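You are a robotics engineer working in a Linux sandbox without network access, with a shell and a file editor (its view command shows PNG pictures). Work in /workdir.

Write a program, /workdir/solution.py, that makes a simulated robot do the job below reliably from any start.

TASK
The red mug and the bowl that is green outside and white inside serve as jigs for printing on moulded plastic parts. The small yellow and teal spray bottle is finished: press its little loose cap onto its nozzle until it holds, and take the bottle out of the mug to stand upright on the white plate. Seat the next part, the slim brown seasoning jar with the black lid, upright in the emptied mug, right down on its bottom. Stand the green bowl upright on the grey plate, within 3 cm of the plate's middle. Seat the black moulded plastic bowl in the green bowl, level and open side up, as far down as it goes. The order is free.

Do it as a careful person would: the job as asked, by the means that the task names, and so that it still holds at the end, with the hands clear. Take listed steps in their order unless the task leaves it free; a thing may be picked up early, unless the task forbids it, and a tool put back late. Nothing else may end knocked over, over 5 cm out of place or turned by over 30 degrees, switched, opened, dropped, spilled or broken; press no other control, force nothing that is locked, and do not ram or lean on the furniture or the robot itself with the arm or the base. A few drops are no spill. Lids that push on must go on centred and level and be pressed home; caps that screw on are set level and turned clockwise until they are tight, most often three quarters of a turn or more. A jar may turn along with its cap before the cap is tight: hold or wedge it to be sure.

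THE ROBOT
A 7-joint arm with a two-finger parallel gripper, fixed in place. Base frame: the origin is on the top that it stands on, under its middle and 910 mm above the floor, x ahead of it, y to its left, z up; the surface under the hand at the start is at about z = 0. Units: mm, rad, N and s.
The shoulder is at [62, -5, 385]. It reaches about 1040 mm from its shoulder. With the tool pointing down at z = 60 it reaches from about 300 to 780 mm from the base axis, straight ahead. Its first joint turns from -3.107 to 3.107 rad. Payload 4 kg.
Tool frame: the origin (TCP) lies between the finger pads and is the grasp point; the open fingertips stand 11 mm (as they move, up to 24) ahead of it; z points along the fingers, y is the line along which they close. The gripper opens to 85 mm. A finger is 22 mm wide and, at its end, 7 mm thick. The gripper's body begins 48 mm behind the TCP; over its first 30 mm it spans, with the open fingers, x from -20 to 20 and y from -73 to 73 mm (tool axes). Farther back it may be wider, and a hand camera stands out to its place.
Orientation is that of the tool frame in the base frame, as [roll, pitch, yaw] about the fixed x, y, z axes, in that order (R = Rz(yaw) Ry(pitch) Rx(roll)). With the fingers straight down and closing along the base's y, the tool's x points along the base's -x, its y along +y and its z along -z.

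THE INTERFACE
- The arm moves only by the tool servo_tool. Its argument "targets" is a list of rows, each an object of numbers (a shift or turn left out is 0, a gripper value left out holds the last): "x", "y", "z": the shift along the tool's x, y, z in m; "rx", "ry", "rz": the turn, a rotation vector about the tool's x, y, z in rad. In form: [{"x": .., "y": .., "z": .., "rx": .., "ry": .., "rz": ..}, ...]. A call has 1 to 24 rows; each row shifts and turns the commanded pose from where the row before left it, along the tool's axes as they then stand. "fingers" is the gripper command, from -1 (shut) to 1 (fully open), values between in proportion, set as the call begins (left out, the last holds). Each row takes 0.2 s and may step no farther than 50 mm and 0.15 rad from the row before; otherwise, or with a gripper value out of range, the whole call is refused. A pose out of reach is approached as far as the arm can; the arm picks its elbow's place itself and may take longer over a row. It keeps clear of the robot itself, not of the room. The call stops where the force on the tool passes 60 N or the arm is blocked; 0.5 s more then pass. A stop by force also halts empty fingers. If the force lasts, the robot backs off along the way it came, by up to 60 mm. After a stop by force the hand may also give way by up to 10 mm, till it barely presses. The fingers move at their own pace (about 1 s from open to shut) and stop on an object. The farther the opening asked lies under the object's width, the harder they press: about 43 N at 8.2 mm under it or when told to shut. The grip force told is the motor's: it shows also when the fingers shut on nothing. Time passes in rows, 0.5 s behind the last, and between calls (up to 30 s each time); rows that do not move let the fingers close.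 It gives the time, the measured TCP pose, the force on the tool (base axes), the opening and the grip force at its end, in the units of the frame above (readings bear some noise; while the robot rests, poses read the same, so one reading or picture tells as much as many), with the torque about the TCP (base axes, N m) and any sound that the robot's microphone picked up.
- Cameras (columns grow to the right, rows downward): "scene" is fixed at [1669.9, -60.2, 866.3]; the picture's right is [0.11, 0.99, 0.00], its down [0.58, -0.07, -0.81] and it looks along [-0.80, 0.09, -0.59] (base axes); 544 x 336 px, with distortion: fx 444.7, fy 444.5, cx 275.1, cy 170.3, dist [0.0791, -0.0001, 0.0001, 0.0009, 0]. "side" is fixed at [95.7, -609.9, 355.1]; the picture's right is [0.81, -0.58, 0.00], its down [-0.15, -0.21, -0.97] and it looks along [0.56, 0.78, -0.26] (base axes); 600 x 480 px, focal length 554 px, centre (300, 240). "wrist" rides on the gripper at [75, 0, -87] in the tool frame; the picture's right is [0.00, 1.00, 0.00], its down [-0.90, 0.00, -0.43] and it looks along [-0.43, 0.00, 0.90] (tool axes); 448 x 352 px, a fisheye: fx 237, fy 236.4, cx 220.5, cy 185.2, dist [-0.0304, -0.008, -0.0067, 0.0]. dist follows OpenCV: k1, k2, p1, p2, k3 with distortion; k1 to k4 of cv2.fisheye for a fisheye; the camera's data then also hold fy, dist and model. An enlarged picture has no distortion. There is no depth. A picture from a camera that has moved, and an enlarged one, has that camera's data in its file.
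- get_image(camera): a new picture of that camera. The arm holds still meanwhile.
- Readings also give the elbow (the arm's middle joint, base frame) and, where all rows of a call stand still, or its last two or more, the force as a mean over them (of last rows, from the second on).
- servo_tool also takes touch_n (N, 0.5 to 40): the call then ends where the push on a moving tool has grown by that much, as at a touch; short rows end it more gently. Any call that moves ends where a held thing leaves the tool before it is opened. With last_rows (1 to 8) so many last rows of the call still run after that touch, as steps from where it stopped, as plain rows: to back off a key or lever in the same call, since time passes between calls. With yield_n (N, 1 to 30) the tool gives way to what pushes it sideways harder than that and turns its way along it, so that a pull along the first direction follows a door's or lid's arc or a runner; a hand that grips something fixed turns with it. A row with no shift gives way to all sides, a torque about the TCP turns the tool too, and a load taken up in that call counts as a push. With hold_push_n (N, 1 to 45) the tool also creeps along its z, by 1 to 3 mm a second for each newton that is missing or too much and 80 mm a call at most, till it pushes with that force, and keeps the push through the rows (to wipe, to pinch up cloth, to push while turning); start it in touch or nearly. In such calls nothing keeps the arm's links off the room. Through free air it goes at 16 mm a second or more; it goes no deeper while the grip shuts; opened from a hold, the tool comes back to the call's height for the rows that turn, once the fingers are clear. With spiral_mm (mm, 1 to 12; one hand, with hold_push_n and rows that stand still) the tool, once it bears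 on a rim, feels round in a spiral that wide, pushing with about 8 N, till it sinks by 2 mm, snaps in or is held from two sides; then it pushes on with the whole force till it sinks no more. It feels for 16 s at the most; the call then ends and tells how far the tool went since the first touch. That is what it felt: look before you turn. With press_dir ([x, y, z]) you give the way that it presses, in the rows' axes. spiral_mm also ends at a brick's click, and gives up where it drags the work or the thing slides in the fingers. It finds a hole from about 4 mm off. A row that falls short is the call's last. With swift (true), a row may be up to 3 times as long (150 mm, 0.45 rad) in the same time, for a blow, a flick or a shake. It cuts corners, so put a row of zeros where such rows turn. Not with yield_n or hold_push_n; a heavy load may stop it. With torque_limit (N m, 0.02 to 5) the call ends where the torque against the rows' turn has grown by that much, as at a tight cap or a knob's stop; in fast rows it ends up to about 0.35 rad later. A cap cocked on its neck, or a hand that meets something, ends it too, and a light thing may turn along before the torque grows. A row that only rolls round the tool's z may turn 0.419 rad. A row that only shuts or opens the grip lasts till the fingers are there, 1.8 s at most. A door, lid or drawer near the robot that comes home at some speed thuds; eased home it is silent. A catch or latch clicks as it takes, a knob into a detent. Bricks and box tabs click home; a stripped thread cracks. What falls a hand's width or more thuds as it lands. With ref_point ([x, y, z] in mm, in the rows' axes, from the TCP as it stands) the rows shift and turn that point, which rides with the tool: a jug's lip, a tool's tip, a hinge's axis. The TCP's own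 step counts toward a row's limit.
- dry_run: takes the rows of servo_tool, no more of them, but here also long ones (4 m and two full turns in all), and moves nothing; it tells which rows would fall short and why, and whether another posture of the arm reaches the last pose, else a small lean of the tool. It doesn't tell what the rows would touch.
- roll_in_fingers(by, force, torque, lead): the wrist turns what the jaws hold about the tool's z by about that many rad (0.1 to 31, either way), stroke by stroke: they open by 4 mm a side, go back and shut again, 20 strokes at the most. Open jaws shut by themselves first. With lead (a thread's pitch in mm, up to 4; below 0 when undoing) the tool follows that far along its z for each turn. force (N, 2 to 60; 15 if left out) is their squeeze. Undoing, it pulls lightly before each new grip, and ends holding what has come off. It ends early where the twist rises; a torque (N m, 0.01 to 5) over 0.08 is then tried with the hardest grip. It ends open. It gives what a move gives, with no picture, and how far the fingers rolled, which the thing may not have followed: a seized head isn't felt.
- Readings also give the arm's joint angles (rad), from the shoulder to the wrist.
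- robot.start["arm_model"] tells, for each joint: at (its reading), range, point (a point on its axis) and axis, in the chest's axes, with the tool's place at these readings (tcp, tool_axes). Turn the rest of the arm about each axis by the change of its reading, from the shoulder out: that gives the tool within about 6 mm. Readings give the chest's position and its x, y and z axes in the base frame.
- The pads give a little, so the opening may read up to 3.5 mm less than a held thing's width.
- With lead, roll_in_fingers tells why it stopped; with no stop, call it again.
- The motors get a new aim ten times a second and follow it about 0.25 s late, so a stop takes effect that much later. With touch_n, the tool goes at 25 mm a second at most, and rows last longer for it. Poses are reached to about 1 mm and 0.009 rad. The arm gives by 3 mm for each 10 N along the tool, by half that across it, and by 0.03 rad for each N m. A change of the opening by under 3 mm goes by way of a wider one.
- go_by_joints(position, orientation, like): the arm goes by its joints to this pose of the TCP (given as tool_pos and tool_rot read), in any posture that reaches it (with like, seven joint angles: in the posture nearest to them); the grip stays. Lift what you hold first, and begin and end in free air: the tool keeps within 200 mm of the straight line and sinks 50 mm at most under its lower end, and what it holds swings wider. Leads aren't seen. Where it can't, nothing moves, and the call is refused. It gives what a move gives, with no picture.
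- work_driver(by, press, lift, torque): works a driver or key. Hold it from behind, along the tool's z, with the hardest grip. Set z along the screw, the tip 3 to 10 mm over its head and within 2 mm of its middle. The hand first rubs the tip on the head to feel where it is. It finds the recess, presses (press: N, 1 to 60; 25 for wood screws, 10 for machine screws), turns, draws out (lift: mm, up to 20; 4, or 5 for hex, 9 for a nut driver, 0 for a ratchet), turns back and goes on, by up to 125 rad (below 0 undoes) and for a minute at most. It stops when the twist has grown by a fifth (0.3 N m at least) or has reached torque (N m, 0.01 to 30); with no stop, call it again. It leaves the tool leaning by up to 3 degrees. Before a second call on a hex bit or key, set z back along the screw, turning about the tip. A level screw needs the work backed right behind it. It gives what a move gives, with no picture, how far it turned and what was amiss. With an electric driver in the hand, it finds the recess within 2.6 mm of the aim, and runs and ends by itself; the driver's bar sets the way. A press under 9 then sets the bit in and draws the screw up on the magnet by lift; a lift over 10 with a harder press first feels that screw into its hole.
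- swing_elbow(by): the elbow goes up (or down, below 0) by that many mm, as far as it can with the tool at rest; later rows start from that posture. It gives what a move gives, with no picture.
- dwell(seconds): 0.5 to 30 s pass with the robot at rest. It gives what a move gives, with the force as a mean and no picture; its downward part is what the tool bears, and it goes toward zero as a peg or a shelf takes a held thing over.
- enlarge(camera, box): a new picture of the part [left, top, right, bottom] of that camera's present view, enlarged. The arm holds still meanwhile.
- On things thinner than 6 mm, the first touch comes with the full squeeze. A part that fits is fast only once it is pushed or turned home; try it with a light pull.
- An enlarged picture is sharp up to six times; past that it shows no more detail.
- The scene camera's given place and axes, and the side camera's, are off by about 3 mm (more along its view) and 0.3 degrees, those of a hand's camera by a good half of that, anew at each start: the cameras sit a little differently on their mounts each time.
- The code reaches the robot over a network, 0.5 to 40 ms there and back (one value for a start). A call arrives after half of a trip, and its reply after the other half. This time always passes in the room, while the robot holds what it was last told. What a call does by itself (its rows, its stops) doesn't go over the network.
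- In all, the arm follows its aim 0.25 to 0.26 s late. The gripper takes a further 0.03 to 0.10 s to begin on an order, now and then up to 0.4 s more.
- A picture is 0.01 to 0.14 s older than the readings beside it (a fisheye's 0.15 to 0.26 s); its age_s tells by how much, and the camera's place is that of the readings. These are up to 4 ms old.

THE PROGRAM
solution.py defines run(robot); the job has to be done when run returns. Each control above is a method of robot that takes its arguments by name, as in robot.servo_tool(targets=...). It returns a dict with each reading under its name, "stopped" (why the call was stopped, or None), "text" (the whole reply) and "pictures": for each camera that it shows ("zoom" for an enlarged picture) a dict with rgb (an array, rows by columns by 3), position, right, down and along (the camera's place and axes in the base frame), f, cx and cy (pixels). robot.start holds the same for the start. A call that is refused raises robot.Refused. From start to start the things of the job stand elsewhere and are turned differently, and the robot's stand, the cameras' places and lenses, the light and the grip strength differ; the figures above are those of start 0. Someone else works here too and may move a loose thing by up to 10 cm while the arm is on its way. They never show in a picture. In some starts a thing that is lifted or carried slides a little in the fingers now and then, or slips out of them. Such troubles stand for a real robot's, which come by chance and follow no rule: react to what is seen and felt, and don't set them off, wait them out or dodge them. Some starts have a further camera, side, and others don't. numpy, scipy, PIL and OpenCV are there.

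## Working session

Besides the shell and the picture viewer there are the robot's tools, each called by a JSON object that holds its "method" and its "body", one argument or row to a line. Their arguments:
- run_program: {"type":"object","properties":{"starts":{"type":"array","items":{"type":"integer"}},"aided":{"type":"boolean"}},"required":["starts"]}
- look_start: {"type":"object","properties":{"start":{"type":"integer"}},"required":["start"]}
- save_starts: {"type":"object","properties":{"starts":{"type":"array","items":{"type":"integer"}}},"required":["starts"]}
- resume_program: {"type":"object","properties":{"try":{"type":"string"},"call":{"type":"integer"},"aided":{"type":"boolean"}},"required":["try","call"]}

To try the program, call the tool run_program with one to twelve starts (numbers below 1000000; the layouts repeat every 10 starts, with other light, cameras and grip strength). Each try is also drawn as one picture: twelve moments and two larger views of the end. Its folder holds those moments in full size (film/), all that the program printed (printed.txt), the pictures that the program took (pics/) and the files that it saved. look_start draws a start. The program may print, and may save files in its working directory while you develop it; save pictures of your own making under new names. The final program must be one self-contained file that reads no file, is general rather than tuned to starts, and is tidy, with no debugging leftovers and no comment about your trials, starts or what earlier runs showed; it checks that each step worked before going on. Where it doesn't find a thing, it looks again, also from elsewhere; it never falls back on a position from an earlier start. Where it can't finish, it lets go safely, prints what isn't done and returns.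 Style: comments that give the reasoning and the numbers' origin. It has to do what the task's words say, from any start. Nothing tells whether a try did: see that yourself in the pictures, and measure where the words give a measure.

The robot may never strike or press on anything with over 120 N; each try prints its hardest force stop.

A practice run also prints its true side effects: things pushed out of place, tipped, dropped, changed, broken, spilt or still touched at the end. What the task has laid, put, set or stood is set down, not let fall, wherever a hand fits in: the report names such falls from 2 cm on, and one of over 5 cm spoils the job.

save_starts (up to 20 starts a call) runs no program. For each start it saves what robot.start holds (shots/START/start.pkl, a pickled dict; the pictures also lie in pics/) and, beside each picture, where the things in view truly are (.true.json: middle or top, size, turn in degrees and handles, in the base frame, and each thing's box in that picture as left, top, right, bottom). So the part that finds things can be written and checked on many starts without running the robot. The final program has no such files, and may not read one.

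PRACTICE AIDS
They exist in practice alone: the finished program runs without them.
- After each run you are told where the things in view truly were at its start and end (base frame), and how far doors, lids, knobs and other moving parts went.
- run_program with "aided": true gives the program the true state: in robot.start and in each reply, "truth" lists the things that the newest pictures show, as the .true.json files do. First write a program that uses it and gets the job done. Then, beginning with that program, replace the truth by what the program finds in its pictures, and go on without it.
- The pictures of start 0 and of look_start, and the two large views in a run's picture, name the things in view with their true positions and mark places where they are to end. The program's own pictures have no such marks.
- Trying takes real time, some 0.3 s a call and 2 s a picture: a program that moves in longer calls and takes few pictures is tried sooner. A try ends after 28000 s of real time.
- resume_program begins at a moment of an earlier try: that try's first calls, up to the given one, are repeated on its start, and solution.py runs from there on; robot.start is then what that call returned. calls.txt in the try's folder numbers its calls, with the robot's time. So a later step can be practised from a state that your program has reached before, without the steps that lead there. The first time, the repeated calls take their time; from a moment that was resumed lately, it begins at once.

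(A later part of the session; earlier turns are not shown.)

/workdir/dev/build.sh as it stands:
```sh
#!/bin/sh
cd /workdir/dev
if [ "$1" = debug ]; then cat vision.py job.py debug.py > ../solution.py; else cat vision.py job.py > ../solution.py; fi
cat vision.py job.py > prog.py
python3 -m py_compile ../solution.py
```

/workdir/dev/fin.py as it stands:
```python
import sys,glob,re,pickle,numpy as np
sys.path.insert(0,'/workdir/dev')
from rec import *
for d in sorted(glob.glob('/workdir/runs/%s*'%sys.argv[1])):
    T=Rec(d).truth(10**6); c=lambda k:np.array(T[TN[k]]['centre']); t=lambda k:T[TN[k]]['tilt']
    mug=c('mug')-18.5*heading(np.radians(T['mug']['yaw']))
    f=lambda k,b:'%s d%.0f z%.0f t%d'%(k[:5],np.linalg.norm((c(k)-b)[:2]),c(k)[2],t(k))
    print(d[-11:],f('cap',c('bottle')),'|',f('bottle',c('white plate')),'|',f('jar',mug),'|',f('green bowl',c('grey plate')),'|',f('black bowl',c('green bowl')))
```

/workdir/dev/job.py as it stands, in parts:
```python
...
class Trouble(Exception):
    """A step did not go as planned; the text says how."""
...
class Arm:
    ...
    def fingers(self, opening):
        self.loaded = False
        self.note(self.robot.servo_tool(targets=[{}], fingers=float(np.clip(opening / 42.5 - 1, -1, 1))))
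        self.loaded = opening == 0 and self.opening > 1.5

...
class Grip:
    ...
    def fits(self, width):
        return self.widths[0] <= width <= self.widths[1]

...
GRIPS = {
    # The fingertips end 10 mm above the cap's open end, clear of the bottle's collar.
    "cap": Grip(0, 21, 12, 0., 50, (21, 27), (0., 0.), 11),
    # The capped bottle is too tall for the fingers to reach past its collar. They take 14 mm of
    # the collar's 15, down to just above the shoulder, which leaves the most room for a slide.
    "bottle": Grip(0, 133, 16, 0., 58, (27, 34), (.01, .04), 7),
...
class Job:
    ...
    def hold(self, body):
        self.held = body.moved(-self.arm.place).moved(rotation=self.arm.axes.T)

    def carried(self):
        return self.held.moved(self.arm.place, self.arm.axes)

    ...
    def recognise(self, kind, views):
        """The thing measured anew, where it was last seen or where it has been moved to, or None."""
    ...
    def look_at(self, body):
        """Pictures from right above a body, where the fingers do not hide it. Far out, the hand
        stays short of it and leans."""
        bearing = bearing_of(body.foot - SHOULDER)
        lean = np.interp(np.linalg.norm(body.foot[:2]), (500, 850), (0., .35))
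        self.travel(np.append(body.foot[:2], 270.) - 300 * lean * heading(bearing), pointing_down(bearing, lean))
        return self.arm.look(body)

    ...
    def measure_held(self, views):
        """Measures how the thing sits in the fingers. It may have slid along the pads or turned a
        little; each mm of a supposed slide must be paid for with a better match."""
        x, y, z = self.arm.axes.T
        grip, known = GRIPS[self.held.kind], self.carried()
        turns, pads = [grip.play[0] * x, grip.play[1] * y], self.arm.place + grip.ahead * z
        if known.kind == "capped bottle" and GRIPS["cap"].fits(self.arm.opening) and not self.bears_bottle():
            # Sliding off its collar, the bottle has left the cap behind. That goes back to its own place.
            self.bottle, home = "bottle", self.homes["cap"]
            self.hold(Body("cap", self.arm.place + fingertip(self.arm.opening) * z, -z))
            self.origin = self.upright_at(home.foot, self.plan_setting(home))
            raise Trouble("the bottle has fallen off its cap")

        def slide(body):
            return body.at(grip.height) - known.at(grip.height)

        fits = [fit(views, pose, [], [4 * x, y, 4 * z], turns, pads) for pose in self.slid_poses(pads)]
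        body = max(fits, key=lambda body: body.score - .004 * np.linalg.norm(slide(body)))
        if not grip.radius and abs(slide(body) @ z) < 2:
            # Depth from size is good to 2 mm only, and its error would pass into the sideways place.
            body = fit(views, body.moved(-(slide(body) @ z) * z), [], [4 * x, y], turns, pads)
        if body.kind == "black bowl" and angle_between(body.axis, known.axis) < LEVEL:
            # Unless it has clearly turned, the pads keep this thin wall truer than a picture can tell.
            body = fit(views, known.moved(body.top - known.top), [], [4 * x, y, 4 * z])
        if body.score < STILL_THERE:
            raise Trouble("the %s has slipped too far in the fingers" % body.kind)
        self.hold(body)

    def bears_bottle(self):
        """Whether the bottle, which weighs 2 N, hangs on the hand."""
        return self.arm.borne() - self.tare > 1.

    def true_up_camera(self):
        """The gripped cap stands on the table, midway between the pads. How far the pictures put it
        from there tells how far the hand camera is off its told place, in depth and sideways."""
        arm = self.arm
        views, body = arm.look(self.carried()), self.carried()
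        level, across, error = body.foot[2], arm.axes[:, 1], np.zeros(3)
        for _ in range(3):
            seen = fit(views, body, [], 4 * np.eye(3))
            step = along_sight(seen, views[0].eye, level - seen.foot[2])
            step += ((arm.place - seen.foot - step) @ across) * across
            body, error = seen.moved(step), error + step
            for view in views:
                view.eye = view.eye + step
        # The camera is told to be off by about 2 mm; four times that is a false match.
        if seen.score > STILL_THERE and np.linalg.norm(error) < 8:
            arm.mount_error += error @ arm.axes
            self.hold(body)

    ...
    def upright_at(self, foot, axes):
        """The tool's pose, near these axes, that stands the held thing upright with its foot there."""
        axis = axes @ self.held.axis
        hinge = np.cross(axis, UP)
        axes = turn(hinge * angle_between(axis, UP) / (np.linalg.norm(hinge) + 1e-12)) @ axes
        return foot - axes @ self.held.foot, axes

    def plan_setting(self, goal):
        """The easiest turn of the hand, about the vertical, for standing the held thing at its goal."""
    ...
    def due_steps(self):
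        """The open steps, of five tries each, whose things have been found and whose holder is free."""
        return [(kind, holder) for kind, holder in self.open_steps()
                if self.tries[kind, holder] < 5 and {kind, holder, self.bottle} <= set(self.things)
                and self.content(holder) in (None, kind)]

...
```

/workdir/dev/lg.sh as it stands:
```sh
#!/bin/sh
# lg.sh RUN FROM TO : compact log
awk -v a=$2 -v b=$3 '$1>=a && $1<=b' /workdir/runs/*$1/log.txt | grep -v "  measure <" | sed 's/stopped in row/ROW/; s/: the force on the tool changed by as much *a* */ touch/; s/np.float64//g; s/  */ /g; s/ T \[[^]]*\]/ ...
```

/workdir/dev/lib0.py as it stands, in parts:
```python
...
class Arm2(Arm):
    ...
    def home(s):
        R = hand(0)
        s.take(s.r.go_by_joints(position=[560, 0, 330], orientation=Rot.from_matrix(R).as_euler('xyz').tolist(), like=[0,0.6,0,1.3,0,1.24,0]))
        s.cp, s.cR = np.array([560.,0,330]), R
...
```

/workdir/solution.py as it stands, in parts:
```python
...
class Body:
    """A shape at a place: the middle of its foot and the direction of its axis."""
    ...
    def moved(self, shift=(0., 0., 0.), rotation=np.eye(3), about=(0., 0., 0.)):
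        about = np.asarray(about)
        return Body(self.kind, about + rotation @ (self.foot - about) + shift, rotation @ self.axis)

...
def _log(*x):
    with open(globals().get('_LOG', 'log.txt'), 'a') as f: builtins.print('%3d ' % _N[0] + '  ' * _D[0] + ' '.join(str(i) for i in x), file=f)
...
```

```bash
cd /workdir/dev && python3 - <<'E'
s=open('job.py').read()
s=s.replace("The open steps, of five tries each,","The open steps, of seven tries each,").replace("self.tries[kind, holder] < 5","self.tries[kind, holder] < 7")
open('job.py','w').write(s)
E
sh build.sh debug; cat > inj1.py <<'E'

# ---- injections ----
_pick0 = Job.pick; _capb0 = Job.cap_bottle; _run0 = Job.run; _tu0 = Job.take_up
def _pick(s, goal):
    c = s.__dict__.setdefault('cnt', Counter()); c[goal.kind] += 1; g = GRIPS[goal.kind]; up = 0
    if goal.kind == 'jar' and c['jar'] <= 2: up = 27
    if goal.kind == 'capped bottle' and c[goal.kind] == 1: up = 30
    if goal.kind == 'capped bottle' and c[goal.kind] == 2: up = 9
    if not up: return _pick0(s, goal)
    _log('INJECT high grip', goal.kind, up)
    h, w = g.height, g.widths; g.height += up; g.widths = (20, w[1])
    try: _pick0(s, goal)
    finally: g.height, g.widths = h, w
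    s.held = s.gripped = s.held.moved((0, 0, -up)); s.origin = (s.origin[0] + up * s.origin[1][:, 2], s.origin[1])
    if goal.kind == 'jar': g.slack = 17 if c['jar'] == 1 else 99
Job.pick = _pick
def _capb(s):
    if s.__dict__.get('faked'): return _capb0(s)
    s.faked = True; arm = s.arm; low = arm.lower; bb = s.bears_bottle
    _log('INJECT no snap')
    arm.lower = lambda d, t, p=2.: (True if t >= 20 else low(d, t, p)); mv = arm.move
    arm.move = lambda pl, ax=None, within=None: (None if within == 2. else mv(pl, ax, within))
    s.bears_bottle = lambda: True
    try: _capb0(s)
    finally: del arm.lower, arm.move, s.bears_bottle
Job.cap_bottle = _capb
def _run(s):
    GRIPS['jar'].slack = 17
    _run0(s)
    for k, b in list(s.things.items()):
        _log('LOOK_AT', k); s.recognise(k, s.look_at(b))
Job.run = _run
E
cat inj1.py >> ../solution.py; python3 -m py_compile ../solution.py
```

```text
(no output)
```

{"method": "run_program", "body": {
  "starts": [191,193,195,196,198,199],
  "aided": true
}}

```text
start 191: the program ran to its end; ended at 558 s after 455 calls; force stops 0; side effects: none; picture: runs/051_start191/film.png
truly, at the start (base frame, mm): throat spray bottle middle [680.0, -20.0, 83.0], turned 0.0 degrees; small serving plate middle [499.0, -11.0, 13.0], turned -99.0 degrees; seasoning jar middle [528.0, 200.0, 63.0], turned -132.0 degrees; mug middle [680.0, -38.0, 48.0], turned -90.0 degrees; cereal bowl middle [850.0, 200.0, 34.0], turned 0.0 degrees; side plate middle [840.0, 10.0, 10.0], turned 0.0 degrees; black plastic bowl middle [712.0, 307.0, 30.0], turned 0.0 degrees
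truly, at the end (base frame, mm): throat spray bottle middle [498.0, -9.0, 82.0], turned 0.0 degrees; small serving plate middle [499.0, -11.0, 13.0], turned -98.0 degrees; seasoning jar middle [681.0, -21.0, 70.0], turned 117.0 degrees; mug middle [680.0, -38.0, 48.0], turned -90.0 degrees; cereal bowl middle [839.0, 11.0, 40.0], turned -50.0 degrees; side plate middle [840.0, 10.0, 10.0], turned 0.0 degrees; black plastic bowl middle [838.0, 11.0, 64.0], turned -55.0 degrees; seasoning jar flip lid middle [681.0, -21.0, 137.0], turned to 0.0 degrees (shut 0.0, open 150.0); lid middle [498.0, -9.0, 166.0], turned -78.0 degrees; salt canister spout middle [880.0, 329.0, 137.0], turned to -0.0 degrees (shut 0.0, open 60.0); salt canister middle [880.0, 350.0, 69.0], turned 0.0 degrees
truly, parts that move: seasoning jar flip lid turns from 0 (shut) to 150 (open) degrees: -0 at the start, -0 to 2.2 on the way, 0 at the end; salt canister spout turns from 0 (shut) to 60 (open) degrees: -0 at the start, -0 to -0 on the way, -0 at the end; egg carton lid turns from 0 (shut) to 165 (open) degrees: 6.9 at the start, 6.9 to 6.9 on the way, 6.9 at the end
Trouble: no room for the hand where the cap is to go
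Trouble: the thing left the fingers
Trouble: the capped bottle hangs badly in the fingers
Trouble: the jar hangs badly in the fingers
Trouble: the thing left the fingers

start 193: the program ran to its end; ended at 575 s after 471 calls; force stops 0; side effects: none; picture: runs/051_start193/film.png
truly, at the start (base frame, mm): throat spray bottle middle [680.0, -70.0, 83.0], turned 0.0 degrees; small serving plate middle [475.0, -20.0, 13.0], turned -91.0 degrees; seasoning jar middle [542.0, 189.0, 63.0], turned -143.0 degrees; mug middle [680.0, -88.0, 48.0], turned -90.0 degrees; cereal bowl middle [850.0, 150.0, 34.0], turned 0.0 degrees; side plate middle [849.0, -79.0, 10.0], turned 90.0 degrees; black plastic bowl middle [712.0, 257.0, 30.0], turned 0.0 degrees; seasoning jar flip lid middle [542.0, 189.0, 130.0], turned to -0.0 degrees (shut 0.0, open 150.0); clear salad tub middle [310.0, 267.0, 43.0], turned 95.0 degrees; spinach leaf middle [340.0, 263.0, 8.0], turned 90.0 degrees; spinach leaf middle [278.0, 196.0, 9.0], turned 21.0 degrees; bag of shredded cheese middle [494.0, 388.0, 54.0]; lid middle [670.0, 50.0, 16.0], turned 0.0 degrees; spinach leaf middle [288.0, 348.0, 9.0], turned 160.0 degrees; crumpled clear bag middle [628.0, 387.0, 41.0]
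truly, at the end (base frame, mm): throat spray bottle middle [476.0, -19.0, 82.0], turned 8.0 degrees; small serving plate middle [475.0, -20.0, 13.0], turned -91.0 degrees; seasoning jar middle [680.0, -66.0, 70.0], turned 89.0 degrees; mug middle [680.0, -88.0, 48.0], turned -90.0 degrees; cereal bowl middle [849.0, -74.0, 40.0], turned -62.0 degrees; side plate middle [849.0, -79.0, 10.0], turned 90.0 degrees; black plastic bowl middle [849.0, -75.0, 64.0], turned -63.0 degrees; seasoning jar flip lid middle [680.0, -66.0, 137.0], turned to -0.0 degrees (shut 0.0, open 150.0); lid middle [477.0, -19.0, 167.0], turned -80.0 degrees; salt canister spout middle [880.0, 279.0, 137.0], turned to -0.0 degrees (shut 0.0, open 60.0); salt canister middle [880.0, 300.0, 69.0], turned 0.0 degrees
truly, parts that move: seasoning jar flip lid turns from 0 (shut) to 150 (open) degrees: -0 at the start, -0 to 0.2 on the way, -0 at the end; salt canister spout turns from 0 (shut) to 60 (open) degrees: -0 at the start, -0 to -0 on the way, -0 at the end; egg carton lid turns from 0 (shut) to 165 (open) degrees: 6.9 at the start, 6.9 to 6.9 on the way, 6.9 at the end
Trouble: no room for the hand where the cap is to go
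Trouble: the jar hangs badly in the fingers
Trouble: no room for the hand where the cap is to go

start 195: the program ran to its end; ended at 511 s after 415 calls; force stops 0; side effects: none; picture: runs/051_start195/film.png
truly, at the start (base frame, mm): throat spray bottle middle [680.0, -20.0, 83.0], turned 0.0 degrees; small serving plate middle [409.0, 10.0, 13.0], turned 73.0 degrees; seasoning jar middle [503.0, 263.0, 63.0], turned -59.0 degrees; mug middle [680.0, -38.0, 48.0], turned -90.0 degrees; cereal bowl middle [850.0, 200.0, 34.0], turned 0.0 degrees; side plate middle [840.0, 10.0, 10.0], turned 0.0 degrees; black plastic bowl middle [712.0, 307.0, 30.0], turned 0.0 degrees; seasoning jar flip lid middle [503.0, 263.0, 130.0], turned to -0.0 degrees (shut 0.0, open 150.0); clear salad tub middle [310.0, 317.0, 43.0], turned 95.0 degrees; spinach leaf middle [278.0, 246.0, 9.0], turned 21.0 degrees; spinach leaf middle [340.0, 313.0, 8.0], turned 90.0 degrees; bag of shredded cheese middle [494.0, 438.0, 54.0]
truly, at the end (base frame, mm): throat spray bottle middle [411.0, 11.0, 82.0], turned 0.0 degrees; small serving plate middle [409.0, 10.0, 13.0], turned 73.0 degrees; seasoning jar middle [694.0, -15.0, 70.0], turned -75.0 degrees; mug middle [689.0, -33.0, 48.0], turned -104.0 degrees; cereal bowl middle [838.0, 13.0, 40.0], turned -61.0 degrees; side plate middle [840.0, 10.0, 10.0], turned 0.0 degrees; black plastic bowl middle [838.0, 13.0, 64.0], turned -64.0 degrees; seasoning jar flip lid middle [695.0, -15.0, 143.0], turned to 13.1 degrees (shut 0.0, open 150.0); lid middle [411.0, 12.0, 167.0], turned -79.0 degrees; salt canister spout middle [880.0, 329.0, 137.0], turned to -0.0 degrees (shut 0.0, open 60.0); salt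 canister middle [880.0, 350.0, 69.0], turned 0.0 degrees
truly, parts that move: seasoning jar flip lid turns from 0 (shut) to 150 (open) degrees: -0 at the start, -0 to 31.9 on the way, 13.1 at the end; salt canister spout turns from 0 (shut) to 60 (open) degrees: -0 at the start, -0 to -0 on the way, -0 at the end; egg carton lid turns from 0 (shut) to 165 (open) degrees: 6.9 at the start, 6.9 to 6.9 on the way, 6.9 at the end
Trouble: no room for the hand where the cap is to go
Trouble: the jar hangs badly in the fingers
Trouble: the mug does not stay in one place
Not done: seating the cap in or on the bottle.

start 196: the program ran to its end; ended at 505 s after 385 calls; force stops 0; side effects: none; picture: runs/051_start196/film.png
truly, at the start (base frame, mm): throat spray bottle middle [730.0, -20.0, 83.0], turned 0.0 degrees; small serving plate middle [361.0, 8.0, 13.0], turned -170.0 degrees; seasoning jar middle [542.0, 266.0, 63.0], turned -110.0 degrees; mug middle [730.0, -38.0, 48.0], turned -90.0 degrees; cereal bowl middle [900.0, 200.0, 34.0], turned 0.0 degrees; side plate middle [890.0, 10.0, 10.0], turned 0.0 degrees; black plastic bowl middle [716.0, 263.0, 30.0], turned 89.0 degrees; seasoning jar flip lid middle [542.0, 266.0, 130.0], turned to -0.0 degrees (shut 0.0, open 150.0)
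truly, at the end (base frame, mm): throat spray bottle middle [361.0, 8.0, 82.0], turned 0.0 degrees; small serving plate middle [361.0, 8.0, 13.0], turned -170.0 degrees; seasoning jar middle [589.0, 272.0, 29.0], turned 172.0 degrees; mug middle [730.0, -38.0, 48.0], turned -90.0 degrees; cereal bowl middle [894.0, 21.0, 40.0], turned -56.0 degrees; side plate middle [890.0, 10.0, 10.0], turned 0.0 degrees; black plastic bowl middle [894.0, 21.0, 64.0], turned 48.0 degrees; salt canister spout middle [930.0, 329.0, 137.0], turned to -0.0 degrees (shut 0.0, open 60.0); salt canister middle [930.0, 350.0, 69.0], turned 0.0 degrees; lid middle [361.0, 8.0, 167.0], turned -80.0 degrees; seasoning jar flip lid middle [597.0, 338.0, 28.0], turned to -0.0 degrees (shut 0.0, open 150.0)
truly, parts that move: seasoning jar flip lid turns from 0 (shut) to 150 (open) degrees: -0 at the start, -0 to 1.1 on the way, -0 at the end; salt canister spout turns from 0 (shut) to 60 (open) degrees: -0 at the start, -0 to -0 on the way, -0 at the end
Trouble: no room for the hand where the cap is to go
Trouble: the jar hangs badly in the fingers
Trouble: the thing left the fingers
Not done: seating the cap in or on the bottle.
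Not done: seating the jar in or on the mug.

start 198: the program ran to its end; ended at 382 s after 306 calls; force stops 0; side effects: none; picture: runs/051_start198/film.png
truly, at the start (base frame, mm): throat spray bottle middle [680.0, -20.0, 83.0], turned 0.0 degrees; small serving plate middle [510.0, 10.0, 13.0], turned 0.0 degrees; seasoning jar middle [531.0, 176.0, 63.0], turned 128.0 degrees; mug middle [680.0, -38.0, 48.0], turned -90.0 degrees; cereal bowl middle [850.0, 200.0, 34.0], turned 0.0 degrees; side plate middle [840.0, 10.0, 10.0], turned 0.0 degrees; black plastic bowl middle [712.0, 307.0, 30.0], turned 0.0 degrees; seasoning jar flip lid middle [531.0, 176.0, 130.0], turned to -0.0 degrees (shut 0.0, open 150.0); lid middle [670.0, 100.0, 16.0], turned 0.0 degrees; spinach leaf middle [278.0, 246.0, 9.0], turned 21.0 degrees; clear salad tub middle [310.0, 317.0, 43.0], turned 95.0 degrees
truly, at the end (base frame, mm): throat spray bottle middle [511.0, 11.0, 82.0], turned 0.0 degrees; small serving plate middle [510.0, 10.0, 13.0], turned 0.0 degrees; seasoning jar middle [683.0, -21.0, 70.0], turned 108.0 degrees; mug middle [680.0, -38.0, 48.0], turned -90.0 degrees; cereal bowl middle [840.0, 11.0, 40.0], turned -51.0 degrees; side plate middle [840.0, 10.0, 10.0], turned 0.0 degrees; black plastic bowl middle [840.0, 11.0, 64.0], turned -59.0 degrees; seasoning jar flip lid middle [683.0, -21.0, 137.0], turned to 0.0 degrees (shut 0.0, open 150.0); lid middle [511.0, 11.0, 167.0], turned -78.0 degrees; salt canister spout middle [880.0, 329.0, 137.0], turned to -0.0 degrees (shut 0.0, open 60.0); salt canister middle [880.0, 350.0, 69.0], turned 0.0 degrees
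truly, parts that move: seasoning jar flip lid turns from 0 (shut) to 150 (open) degrees: -0 at the start, -0 to 0.1 on the way, 0 at the end; salt canister spout turns from 0 (shut) to 60 (open) degrees: -0 at the start, -0 to -0 on the way, -0 at the end; egg carton lid turns from 0 (shut) to 165 (open) degrees: 6.9 at the start, 6.9 to 6.9 on the way, 6.9 at the end
Trouble: no room for the hand where the cap is to go
Trouble: the jar hangs badly in the fingers
Not done: seating the cap in or on the bottle.

start 199: the program ran to its end; ended at 466 s after 354 calls; force stops 0; side effects: none; picture: runs/051_start199/film.png
truly, at the start (base frame, mm): throat spray bottle middle [730.0, -20.0, 83.0], turned 0.0 degrees; small serving plate middle [494.0, 1.0, 13.0], turned -177.0 degrees; seasoning jar middle [544.0, 177.0, 63.0], turned 126.0 degrees; mug middle [730.0, -38.0, 48.0], turned -90.0 degrees; cereal bowl middle [900.0, 200.0, 34.0], turned 0.0 degrees; side plate middle [890.0, 10.0, 10.0], turned 0.0 degrees; black plastic bowl middle [719.0, 253.0, 30.0], turned 4.0 degrees; seasoning jar flip lid middle [544.0, 177.0, 130.0], turned to -0.0 degrees (shut 0.0, open 150.0); clear salad tub middle [360.0, 317.0, 43.0], turned 95.0 degrees; spinach leaf middle [328.0, 246.0, 9.0], turned 21.0 degrees; spinach leaf middle [390.0, 313.0, 8.0], turned 90.0 degrees; spinach leaf middle [338.0, 398.0, 9.0], turned 160.0 degrees; bag of shredded cheese middle [544.0, 438.0, 54.0]; lid middle [720.0, 100.0, 16.0], turned 0.0 degrees
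truly, at the end (base frame, mm): throat spray bottle middle [495.0, 2.0, 82.0], turned 0.0 degrees; small serving plate middle [494.0, 1.0, 13.0], turned -177.0 degrees; seasoning jar middle [730.0, -16.0, 70.0], turned 106.0 degrees; mug middle [730.0, -38.0, 48.0], turned -90.0 degrees; cereal bowl middle [891.0, 11.0, 40.0], turned -59.0 degrees; side plate middle [890.0, 10.0, 10.0], turned 0.0 degrees; black plastic bowl middle [892.0, 10.0, 64.0], turned -53.0 degrees; seasoning jar flip lid middle [731.0, -16.0, 137.0], turned to -0.0 degrees (shut 0.0, open 150.0); lid middle [500.0, 2.0, 170.0], turned -81.0 degrees; salt canister spout middle [930.0, 329.0, 137.0], turned to -0.0 degrees (shut 0.0, open 60.0); salt canister middle [930.0, 350.0, 69.0], turned 0.0 degrees
truly, parts that move: seasoning jar flip lid turns from 0 (shut) to 150 (open) degrees: -0 at the start, -0 to 0.2 on the way, -0 at the end; salt canister spout turns from 0 (shut) to 60 (open) degrees: -0 at the start, -0 to -0 on the way, -0 at the end
Trouble: no room for the hand where the cap is to go
Trouble: the jar hangs badly in the fingers
Not done: seating the cap in or on the bottle.
```

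```bash
cd /workdir && grep -n "INJECT\|PRINT\|!!!" runs/051_start19[56]/log.txt | sed 's/runs\/051_start//; s/log.txt:[0-9]*://; s/  */ /g' | cut -c1-170
```

```text
195/ 7 INJECT no snap
195/ 41 INJECT high grip capped bottle 30
195/ 60 PRINT Trouble: no room for the hand where the cap is to go
195/ 61 !!! SLID lid [ 0.1 0.4 184.4] -> [-1.4 -0.7 18. ] tilt 0 at [680.0, -19.0, 179.0]
195/112 INJECT high grip jar 27
195/132 PRINT Trouble: the jar hangs badly in the fingers
195/153 INJECT high grip jar 27
195/172 !!! SLID seasoning jar [ 1.1 -1.2 83.1] -> [19.4 -3.6 88.1] tilt 18 at [519.0, 278.0, 175.0]
195/177 !!! SLID seasoning jar [21.4 -4. 87.6] -> [26.3 -6.2 88.5] tilt 20 at [707.0, -15.0, 174.0]
195/197 !!! SLID seasoning jar [28.7 -7.2 87.9] -> [32.4 -7.5 88.5] tilt 22 at [701.0, -12.0, 169.0]
195/207 !!! SLID seasoning jar [30. -6.5 88.4] -> [33.6 -7.4 88.5] tilt 22 at [703.0, -12.0, 170.0]
195/211 PRINT Trouble: the mug does not stay in one place
195/213 !!! SLID seasoning jar [33. -7.1 87.5] -> [29.1 -6.9 88.4] tilt 25 at [528.0, 284.0, 196.0]
195/214 !!! SLID seasoning jar [29.1 -6.9 88.4] -> [23.2 -7.6 89.1] tilt 20 at [522.0, 283.0, 119.0]
195/216 !!! MOVED seasoning jar [520.0, 283.0, 68.0] [539.0, 300.0, 64.0] 3
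195/217 !!! MOVED seasoning jar [539.0, 300.0, 64.0] [535.0, 300.0, 63.0] 0
195/256 !!! SLID seasoning jar [-1.3 -1.7 66.1] -> [ 2.9 -1.4 68.4] tilt 3 at [680.0, -18.0, 163.0]
195/261 !!! MOVED mug [680.0, -38.0, 48.0] [689.0, -36.0, 53.0] 10
195/262 !!! MOVED mug [689.0, -36.0, 53.0] [682.0, -36.0, 48.0] 0
195/263 !!! MOVED mug [682.0, -36.0, 48.0] [687.0, -33.0, 48.0] 0
195/272 !!! SLID seasoning jar [ 3.5 -1.2 69.1] -> [-11. -0.5 64.7] tilt 7 at [688.0, -15.0, 155.0]
195/273 !!! SLID seasoning jar [-11. -0.5 64.7] -> [-14. 0. 62.6] tilt 9 at [683.0, -15.0, 137.0]
195/273 !!! MOVED mug [689.0, -33.0, 48.0] [682.0, -32.0, 51.0] 9
195/276 !!! MOVED mug [679.0, -32.0, 52.0] [689.0, -33.0, 48.0] 0
195/349 !!! MOVED black plastic bowl [712.0, 307.0, 30.0] [709.0, 314.0, 30.0] 0
195/387 PRINT Not done: seating the cap in or on the bottle.
196/ 7 INJECT no snap
196/ 39 INJECT high grip capped bottle 30
196/ 59 PRINT Trouble: no room for the hand where the cap is to go
196/ 60 !!! SLID lid [ 0.1 -1.4 186.1] -> [-1.1 0.1 18.5] tilt 0 at [730.0, -21.0, 178.0]
196/111 INJECT high grip jar 27
196/129 PRINT Trouble: the jar hangs badly in the fingers
196/132 !!! MOVED seasoning jar [543.0, 266.0, 63.0] [538.0, 274.0, 65.0] 4
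196/133 !!! MOVED seasoning jar [538.0, 274.0, 65.0] [532.0, 283.0, 64.0] 2
196/150 INJECT high grip jar 27
196/171 !!! SLID seasoning jar [-1.7 -0.5 81.1] -> [ 38.1 -111.1 238.4] tilt 90 at [589.0, 272.0, 29.0]
196/171 PRINT Trouble: the thing left the fingers
196/194 !!! MOVED cereal bowl [900.0, 200.0, 34.0] [844.0, 177.0, 34.0] 0
196/223 !!! SLID cereal bowl [ 0.6 61.1 55.7] -> [ 0.7 58.3 61.5] tilt 1 at [888.0, 11.0, 61.0]
196/256 !!! SLID black plastic bowl [-3.8 58.6 61.8] -> [-2. 58.9 64.7] tilt 3 at [888.0, 17.0, 158.0]
196/323 !!! MOVED cereal bowl [891.0, 16.0, 40.0] [895.0, 19.0, 40.0] 0
196/323 !!! MOVED black plastic bowl [892.0, 17.0, 64.0] [896.0, 21.0, 66.0] 0
196/361 PRINT Not done: seating the cap in or on the bottle.
196/361 PRINT Not done: seating the jar in or on the mug.
```

```bash
cd /workdir && n=$(grep "INJECT high grip capped" runs/051_start198/log.txt | head -1 | awk '{print $1}'); sh dev/lg.sh 051_start198 $((n+12)) $((n+60)) 150
```

```text
 56 . servo 1 [679.8 -19.5 186.8] F [0.4, 0.2, 0.7] w 57.8 
 56 approach -> True
 57 . servo 1 {'fingers': -1.0} [679.7 -19.6 186.1] F [-0.5, -0.4, -0.6] w 23.9 
 58 . servo 3 [680.1 -20.1 269.5] F [-0.7, -0.2, -0.5] w 23.9 
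 62 . dwell 0 {'seconds': 1.0} [680.1 -20.2 268.8] F [0.5, 0.2, 0.1] w 23.9 
 62 measure_held RAISES Trouble('no room for the hand where the cap is to go')
 62 transfer RAISES Trouble('no room for the hand where the cap is to go')
 62 PRINT Trouble: no room for the hand where the cap is to go
 62 take_stock
 62 put_back
 63 !!! SLID lid [ -0.1 -0.5 185.8] -> [ 0.3 -0.4 17.9] tilt 0 at [678.0, -19.0, 181.0]
 63 . servo 24 {'touch_n': 4} [677.7 -19.3 198.9] F [-0.7, -0.4, 0.6] w 23.9 
 64 . servo 21 {'touch_n': 4} [679.8 -20.2 192.2] F [-0.4, 0.1, 0.2] w 23.9 ROW 5 touch
 65 !!! MOVED lid [680.0, -20.0, 174.0] [680.0, -20.0, 168.0] 0
 65 . servo 1 {'fingers': -0.25} [679.9 -20.2 192.7] F [0.3, 0.6, 0.1] w 31.9 
 66 . servo 1 {'fingers': 0.18} [679.9 -20.2 192.7] F [0.6, -0.5, -0.6] w 50.0 
 67 . servo 2 [679.8 -21.6 255.1] F [0.1, 0.4, 0.0] w 50.0 
 67 survey ['white plate', 'grey plate', 'green bowl', 'black bowl', 'mug', 'bottle', 'jar', 'cap']
 68 . servo 4 [700.2 101.2 298.1] F [-0.2, 0.5, -0.3] w 50.0 
 71 . servo 6 [519. 82.1 330.5] F [0.5, -0.4, 0.4] w 50.0 
 73 recognise 'white plate' -> <white plate [510.9 11.2 0. ] tilt 0.0 sc 0.98 ERR [ 0.9 1.2 -0.5] ttilt 0>
 73 recognise 'grey plate' -> <grey plate [840.7 11. 0. ] tilt 0.0 sc 0.95 ERR [0.7 1. 0. ] ttilt 0>
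 73 recognise 'green bowl' -> <green bowl [850.7 200.8 0. ] tilt 0.0 sc 0.94 ERR [0.7 0.8 0. ] ttilt 0>
 73 recognise 'black bowl' -> <black bowl [713.1 308.7 0. ] tilt 0.0 sc 0.88 ERR [ 1.1 1.7 -0.5] ttilt 0>
 73 recognise 'mug' -> <mug [680.5 -19.1 0. ] tilt 0.0 sc 0.73 ERR [ 0.5 0.4 -0.5] ttilt 0>
 73 search 'bottle' (460.0) -> <bottle [679.9 -19. 7. ] tilt 0.0 sc 0.65 ERR [-0.1 1. 0. ] ttilt 0>
 73 search 'jar' array([531. , 176.5, 0. ]) (125.0) -> <jar [531. 176.5 0. ] tilt 0.0 sc 0.61 ERR [0. 0.5 0. ] ttilt 0>
 73 recognise 'jar' -> <jar [531. 176.5 0. ] tilt 0.0 sc 0.61 ERR [0. 0.5 0. ] ttilt 0>
 73 search 'cap' (460.0) -> None
 74 . servo 7 [ 660.2 -109.7 298.7] F [-0.6, 0.4, -0.8] w 50.0 
 77 . servo 10 [618.7 210.8 301.8] F [-0.1, -0.8, 0.0] w 50.0 
 80 . servo 9 [419.5 -21.1 331.3] F [0.1, -0.9, 0.1] w 50.0 
 82 search 'cap' (460.0) -> None
 82 take_stock -> True
 82 transfer 'bottle' 'white plate'
 82 pick <bottle [510.9 11.2 6. ] tilt 0.0 sc 0.00 ERR [-169.1 31.2 -1. ] ttilt 0>
 82 plan_grip <bottle [679.9 -19. 7. ] tilt 0.0 sc 0.65 ERR [-0.1 1. 0. ] ttilt 0> <bottle [510.9 11.2 6. ] tilt 0.0 sc 0.00 ERR [-169.1 31.2 -1. ] tt
 82 approach 'bottle'
 83 . servo 9 [680. -20.6 212. ] F [0.0, 0.5, 0.0] w 50.0 
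 84 . servo 1 {'fingers': 0.36} [679.9 -20.7 212.2] F [0.3, -0.7, 0.0] w 58.1 
 86 recognise 'mug' -> <mug [681.6 -18.6 0. ] tilt 0.0 sc 0.89 ERR [ 1.6 0.9 -0.5] ttilt 0>
 86 search 'bottle' array([680. , -19.6, 7. ]) (125.0) -> <bottle [680. -19.6 7. ] tilt 0.0 sc 0.65 ERR [-0. 0.4 0. ] ttilt 0>
 86 recognise 'bottle' -> <bottle [680. -19.6 7. ] tilt 0.0 sc 0.65 ERR [-0. 0.4 0. ] ttilt 0>
 87 . servo 1 [680.1 -20.6 194.8] F [-0.3, 0.0, 0.5] w 58.1 
 90 search 'bottle' array([679.6, -19.8, 7. ]) (125.0) -> <bottle [679.6 -19.8 7. ] tilt 0.0 sc 0.66 ERR [-0.4 0.2 0. ] ttilt 0>
 90 recognise 'bottle' -> <bottle [679.6 -19.8 7. ] tilt 0.0 sc 0.66 ERR [-0.4 0.2 0. ] ttilt 0>
 91 . servo 1 [679.6 -20.4 193.2] F [0.0, 0.0, -0.8] w 58.1 
 92 . servo 8 {'touch_n': 6} [679.5 -19.6 155.4] F [0.5, -0.6, 0.4] w 58.1 
 95 . servo 1 [678.7 -19.6 155.8] F [-0.2, 0.1, 0.3] w 58.1 
 95 approach -> True
 96 . servo 1 {'fingers': -1.0} [679.3 -19.3 156.6] F [0.3, 0.9, 2.1] w 31.1 
 97 . servo 4 [680.2 -18.8 269.7] F [-0.2, 0.3, -1.7] w 31.1 
100 measure_held -> <bottle [681. -19.3 120. ] tilt 0.5 sc 0.00 ERR [-0.6 0.1 0. ] ttilt 0> hs 0.71 inhand [ 0.9 0.9 149.6] axis [-0.4 -0.5]
100 bring_over 'white plate' (18.0)
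101 . servo 5 [511.3 8.1 270.5] F [-0.8, 0.2, -2.6] w 31.1 
102 . servo 3 [510.6 11.8 191.7] F [-0.5, -0.2, -0.9] w 31.1 
```

```bash
cd /workdir && sh dev/lg.sh 051_start196 126 134 150; echo; sh dev/lg.sh 051_start196 316 326 150; echo; grep -A3 "LOOK_AT" runs/051_start19[139]/log.txt | grep "recognise" | sed 's/runs\/051_start//; s/log.txt-[0-9]*//; s/  */ /g' | cut -c1-130
```

```text
126 . servo 3 [541.8 268.1 238.9] F [0.0, 0.5, -0.6] w 56.8 
129 measure_held -> <jar [544.8 268.2 95.2] tilt 1.1 sc 0.00 ERR [2.6 1.2 1.2] ttilt 1> hs 0.73 inhand [ 3. 1.1 143.2] axis [-1.2 -0.5]
129 transfer RAISES Trouble('the jar hangs badly in the fingers')
129 PRINT Trouble: the jar hangs badly in the fingers
129 take_stock
129 put_back
130 . servo 24 {'touch_n': 4} [543.7 265.8 167.5] F [-0.6, 0.4, 0.4] w 56.8 
131 . servo 24 {'touch_n': 4} [544.4 267. 144.7] F [-0.5, 0.5, 0.2] w 56.8 ROW 11 touch
132 !!! MOVED seasoning jar [543.0, 266.0, 63.0] [538.0, 274.0, 65.0] 4
132 . servo 1 {'fingers': 0.52} [544.3 267.1 144.6] F [-0.1, -1.0, 0.4] w 65.2 
133 !!! MOVED seasoning jar [538.0, 274.0, 65.0] [532.0, 283.0, 64.0] 2
133 . servo 1 {'fingers': 1.0} [544.3 267.1 144.6] F [0.2, -0.5, 0.2] w 85.0 
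134 . servo 2 [544.5 264.9 203.5] F [-0.1, -0.1, -0.1] w 85.0 
134 survey ['white plate', 'grey plate', 'green bowl', 'black bowl', 'mug', 'bottle', 'jar', 'cap']

317 recognise 'black bowl' -> <black bowl [894.1 16.2 34.5] tilt 0.0 sc 0.92 ERR [ 2.1 -0.8 0. ] ttilt 3>
318 . servo 1 [828. 68.7 129.3] F [-0.3, -0.7, -0.5] w 30.1 
319 . servo 6 {'touch_n': 6} [834.9 65.5 102.6] F [-0.6, -1.0, -0.6] w 30.1 
322 . servo 1 [835.9 66. 102.9] F [-0.1, 0.1, 0.1] w 30.1 
322 approach -> True
323 !!! MOVED cereal bowl [891.0, 16.0, 40.0] [895.0, 19.0, 40.0] 0
323 !!! MOVED black plastic bowl [892.0, 17.0, 64.0] [896.0, 21.0, 66.0] 0
323 . servo 1 {'fingers': -1.0} [835.9 65.6 103. ] F [-0.4, -0.3, 1.1] w 4.0 
324 . servo 3 [836.4 67. 200.2] F [0.8, -0.3, -0.8] w 4.0 
326 measure_held -> <black bowl [900.3 22.8 131.5] tilt 0.3 sc 0.00 ERR [ 3.4 -0.1 -1. ] ttilt 1> hs 0.92 inhand [ 7. 51.6 89.9] axis [ 0.1 18.2]
326 bring_over 'green bowl' (18.0)

191/ recognise 'white plate' -> <white plate [496.4 -10.2 0. ] tilt 0.0 sc 0.99 ERR [-2.6 0.8 -0.5] ttilt 0>
191/ recognise 'grey plate' -> <grey plate [838.4 10.7 0. ] tilt 0.0 sc 0.87 ERR [-1.6 0.7 0. ] ttilt 0>
191/ recognise 'mug' -> <mug [678.7 -19.6 0. ] tilt 0.0 sc 0.92 ERR [-1.3 -0.1 -0.5] ttilt 0>
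191/ recognise 'capped bottle' -> <capped bottle [495.6 -9.7 6. ] tilt 0.0 sc 0.83 ERR [-2.4 -0.7 0. ] ttilt 0>
191/ recognise 'jar' -> <jar [678.7 -21. 7. ] tilt 0.0 sc 0.84 ERR [-2.3 0. 0. ] ttilt 0>
191/ recognise 'black bowl' -> <black bowl [837.1 11.5 34.5] tilt 0.0 sc 0.83 ERR [-0.9 0.5 0. ] ttilt 3>
193/ recognise 'white plate' -> <white plate [474.3 -18.4 0. ] tilt 0.0 sc 0.98 ERR [-0.7 1.6 -0.5] ttilt 0>
193/ recognise 'grey plate' -> <grey plate [848.5 -78. 0. ] tilt 0.0 sc 0.89 ERR [-0.5 1. 0. ] ttilt 0>
193/ recognise 'mug' -> <mug [680.6 -69.2 0. ] tilt 0.0 sc 0.90 ERR [ 0.6 0.3 -0.5] ttilt 0>
193/ recognise 'capped bottle' -> <capped bottle [475.7 -18.6 6. ] tilt 0.0 sc 0.81 ERR [-0.3 0.4 0. ] ttilt 0>
193/ recognise 'jar' -> <jar [679.7 -64.8 7. ] tilt 0.0 sc 0.73 ERR [-0.3 1.2 0. ] ttilt 0>
193/ recognise 'black bowl' -> <black bowl [848.7 -74.2 34.5] tilt 0.0 sc 0.90 ERR [-0.3 0.8 0. ] ttilt 3>
199/ recognise 'white plate' -> <white plate [493.5 2.5 0. ] tilt 0.0 sc 0.99 ERR [-0.5 1.5 -0.5] ttilt 0>
199/ recognise 'grey plate' -> <grey plate [889.6 12. 0. ] tilt 0.0 sc 0.86 ERR [-0.4 2. 0. ] ttilt 0>
199/ recognise 'mug' -> <mug [729. -18.2 0. ] tilt 0.0 sc 0.91 ERR [-1. 1.3 -0.5] ttilt 0>
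199/ recognise 'jar' -> <jar [729.8 -15.5 7. ] tilt 0.0 sc 0.76 ERR [-0.2 0.5 0. ] ttilt 0>
199/ recognise 'black bowl' -> <black bowl [891.7 11.6 34.5] tilt 0.0 sc 0.82 ERR [-0.3 1.6 0. ] ttilt 3>
```

```bash
cd /workdir/dev && python3 - <<'E'
s=open('job.py').read()
a=s.index('        if known.kind == "capped bottle" and GRIPS["cap"].fits'); b=s.index('\n        def slide(body):')
s=s[:a]+s[b:]
s=s.replace('''        little; each mm of a supposed slide must be paid for with a better match."""
        x, y, z''','''        little; each mm of a supposed slide must be paid for with a better match."""
        self.check_bottle()
        x, y, z''')
s=s.replace('''    def true_up_camera(self):''','''    def check_bottle(self):
        """A bottle that slides off its collar may leave its cap in the fingers. The bottle is then
        looked for where it was gripped, and the cap goes back to its own place."""
        arm, grip = self.arm, GRIPS["cap"]
        if self.held.kind == "capped bottle" and grip.fits(arm.opening) and not self.bears_bottle():
            self.bottle, home = "bottle", self.homes["cap"]
            self.things["bottle"] = Body("bottle", self.gripped.moved(*self.origin).foot)
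            self.hold(Body("cap", arm.place + (grip.ahead + grip.height) * arm.axes[:, 2], self.carried().axis))
            self.origin = self.upright_at(home.foot, self.plan_setting(home))
            raise Trouble("the bottle has fallen off its cap")

    def true_up_camera(self):''')
open('job.py','w').write(s)
i=open('inj1.py').read()
i=i.replace("c['jar'] <= 2: up = 27","c['jar'] <= 1: up = 24").replace("    for k, b in list(s.things.items()):\n        _log('LOOK_AT', k); s.recognise(k, s.look_at(b))\n","")
open('inj2.py','w').write(i)
E
sed -n '/def measure_held/,/def true_up/p' job.py; sh build.sh debug; cat inj2.py >> ../solution.py; python3 fin.py 050; python3 fin.py 051
```

```text
    def measure_held(self, views):
        """Measures how the thing sits in the fingers. It may have slid along the pads or turned a
        little; each mm of a supposed slide must be paid for with a better match."""
        self.check_bottle()
        x, y, z = self.arm.axes.T
        grip, known = GRIPS[self.held.kind], self.carried()
        turns, pads = [grip.play[0] * x, grip.play[1] * y], self.arm.place + grip.ahead * z

        def slide(body):
            return body.at(grip.height) - known.at(grip.height)

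        fits = [fit(views, pose, [], [4 * x, y, 4 * z], turns, pads) for pose in self.slid_poses(pads)]
        body = max(fits, key=lambda body: body.score - .004 * np.linalg.norm(slide(body)))
        if not grip.radius and abs(slide(body) @ z) < 2:
            # Depth from size is good to 2 mm only, and its error would pass into the sideways place.
            body = fit(views, body.moved(-(slide(body) @ z) * z), [], [4 * x, y], turns, pads)
        if body.kind == "black bowl" and angle_between(body.axis, known.axis) < LEVEL:
            # Unless it has clearly turned, the pads keep this thin wall truer than a picture can tell.
            body = fit(views, known.moved(body.top - known.top), [], [4 * x, y, 4 * z])
        if body.score < STILL_THERE:
            raise Trouble("the %s has slipped too far in the fingers" % body.kind)
        self.hold(body)

    def bears_bottle(self):
        """Whether the bottle, which weighs 2 N, hangs on the hand."""
        return self.arm.borne() - self.tare > 1.

    def check_bottle(self):
        """A bottle that slides off its collar may leave its cap in the fingers. The bottle is then
        looked for where it was gripped, and the cap goes back to its own place."""
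        arm, grip = self.arm, GRIPS["cap"]
        if self.held.kind == "capped bottle" and grip.fits(arm.opening) and not self.bears_bottle():
            self.bottle, home = "bottle", self.homes["cap"]
            self.things["bottle"] = Body("bottle", self.gripped.moved(*self.origin).foot)
            self.hold(Body("cap", arm.place + (grip.ahead + grip.height) * arm.axes[:, 2], self.carried().axis))
            self.origin = self.upright_at(home.foot, self.plan_setting(home))
            raise Trouble("the bottle has fallen off its cap")

    def true_up_camera(self):
50_start103 cap d0 z166 t0 | bottl d1 z82 t0 | jar d2 z70 t0 | green d3 z40 t0 | black d0 z64 t1
50_start114 cap d0 z166 t0 | bottl d1 z82 t0 | jar d3 z70 t0 | green d2 z40 t0 | black d1 z64 t3
50_start116 cap d0 z166 t0 | bottl d3 z82 t0 | jar d236 z29 t90 | green d1 z40 t0 | black d0 z64 t0
50_start118 cap d0 z166 t0 | bottl d0 z82 t0 | jar d2 z70 t0 | green d2 z40 t0 | black d1 z64 t3
50_start119 cap d0 z166 t0 | bottl d1 z82 t0 | jar d2 z70 t0 | green d4 z40 t0 | black d2 z64 t5
50_start127 cap d0 z166 t0 | bottl d1 z82 t0 | jar d5 z70 t0 | green d1 z40 t0 | black d1 z64 t2
50_start160 cap d0 z166 t0 | bottl d2 z82 t0 | jar d2 z70 t0 | green d3 z40 t0 | black d1 z64 t3
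50_start163 cap d0 z166 t0 | bottl d0 z82 t0 | jar d2 z70 t0 | green d6 z40 t0 | black d1 z64 t1
50_start252 cap d0 z166 t0 | bottl d1 z82 t0 | jar d5 z70 t0 | green d3 z40 t0 | black d1 z64 t2
50_start255 cap d0 z166 t0 | bottl d1 z82 t0 | jar d4 z70 t0 | green d1 z40 t0 | black d0 z64 t1
51_start191 cap d0 z166 t0 | bottl d2 z82 t0 | jar d2 z70 t0 | green d1 z40 t0 | black d1 z64 t3
51_start193 cap d1 z167 t0 | bottl d1 z82 t0 | jar d4 z70 t0 | green d5 z40 t0 | black d1 z64 t3
51_start195 cap d1 z167 t0 | bottl d2 z82 t0 | jar d1 z70 t0 | green d4 z40 t0 | black d0 z64 t1
51_start196 cap d0 z167 t0 | bottl d0 z82 t0 | jar d324 z29 t90 | green d12 z40 t0 | black d0 z64 t1
51_start198 cap d0 z167 t0 | bottl d1 z82 t0 | jar d3 z70 t0 | green d1 z40 t0 | black d0 z64 t0
51_start199 cap d5 z170 t19 | bottl d1 z82 t0 | jar d4 z70 t0 | green d1 z40 t0 | black d1 z64 t3
```

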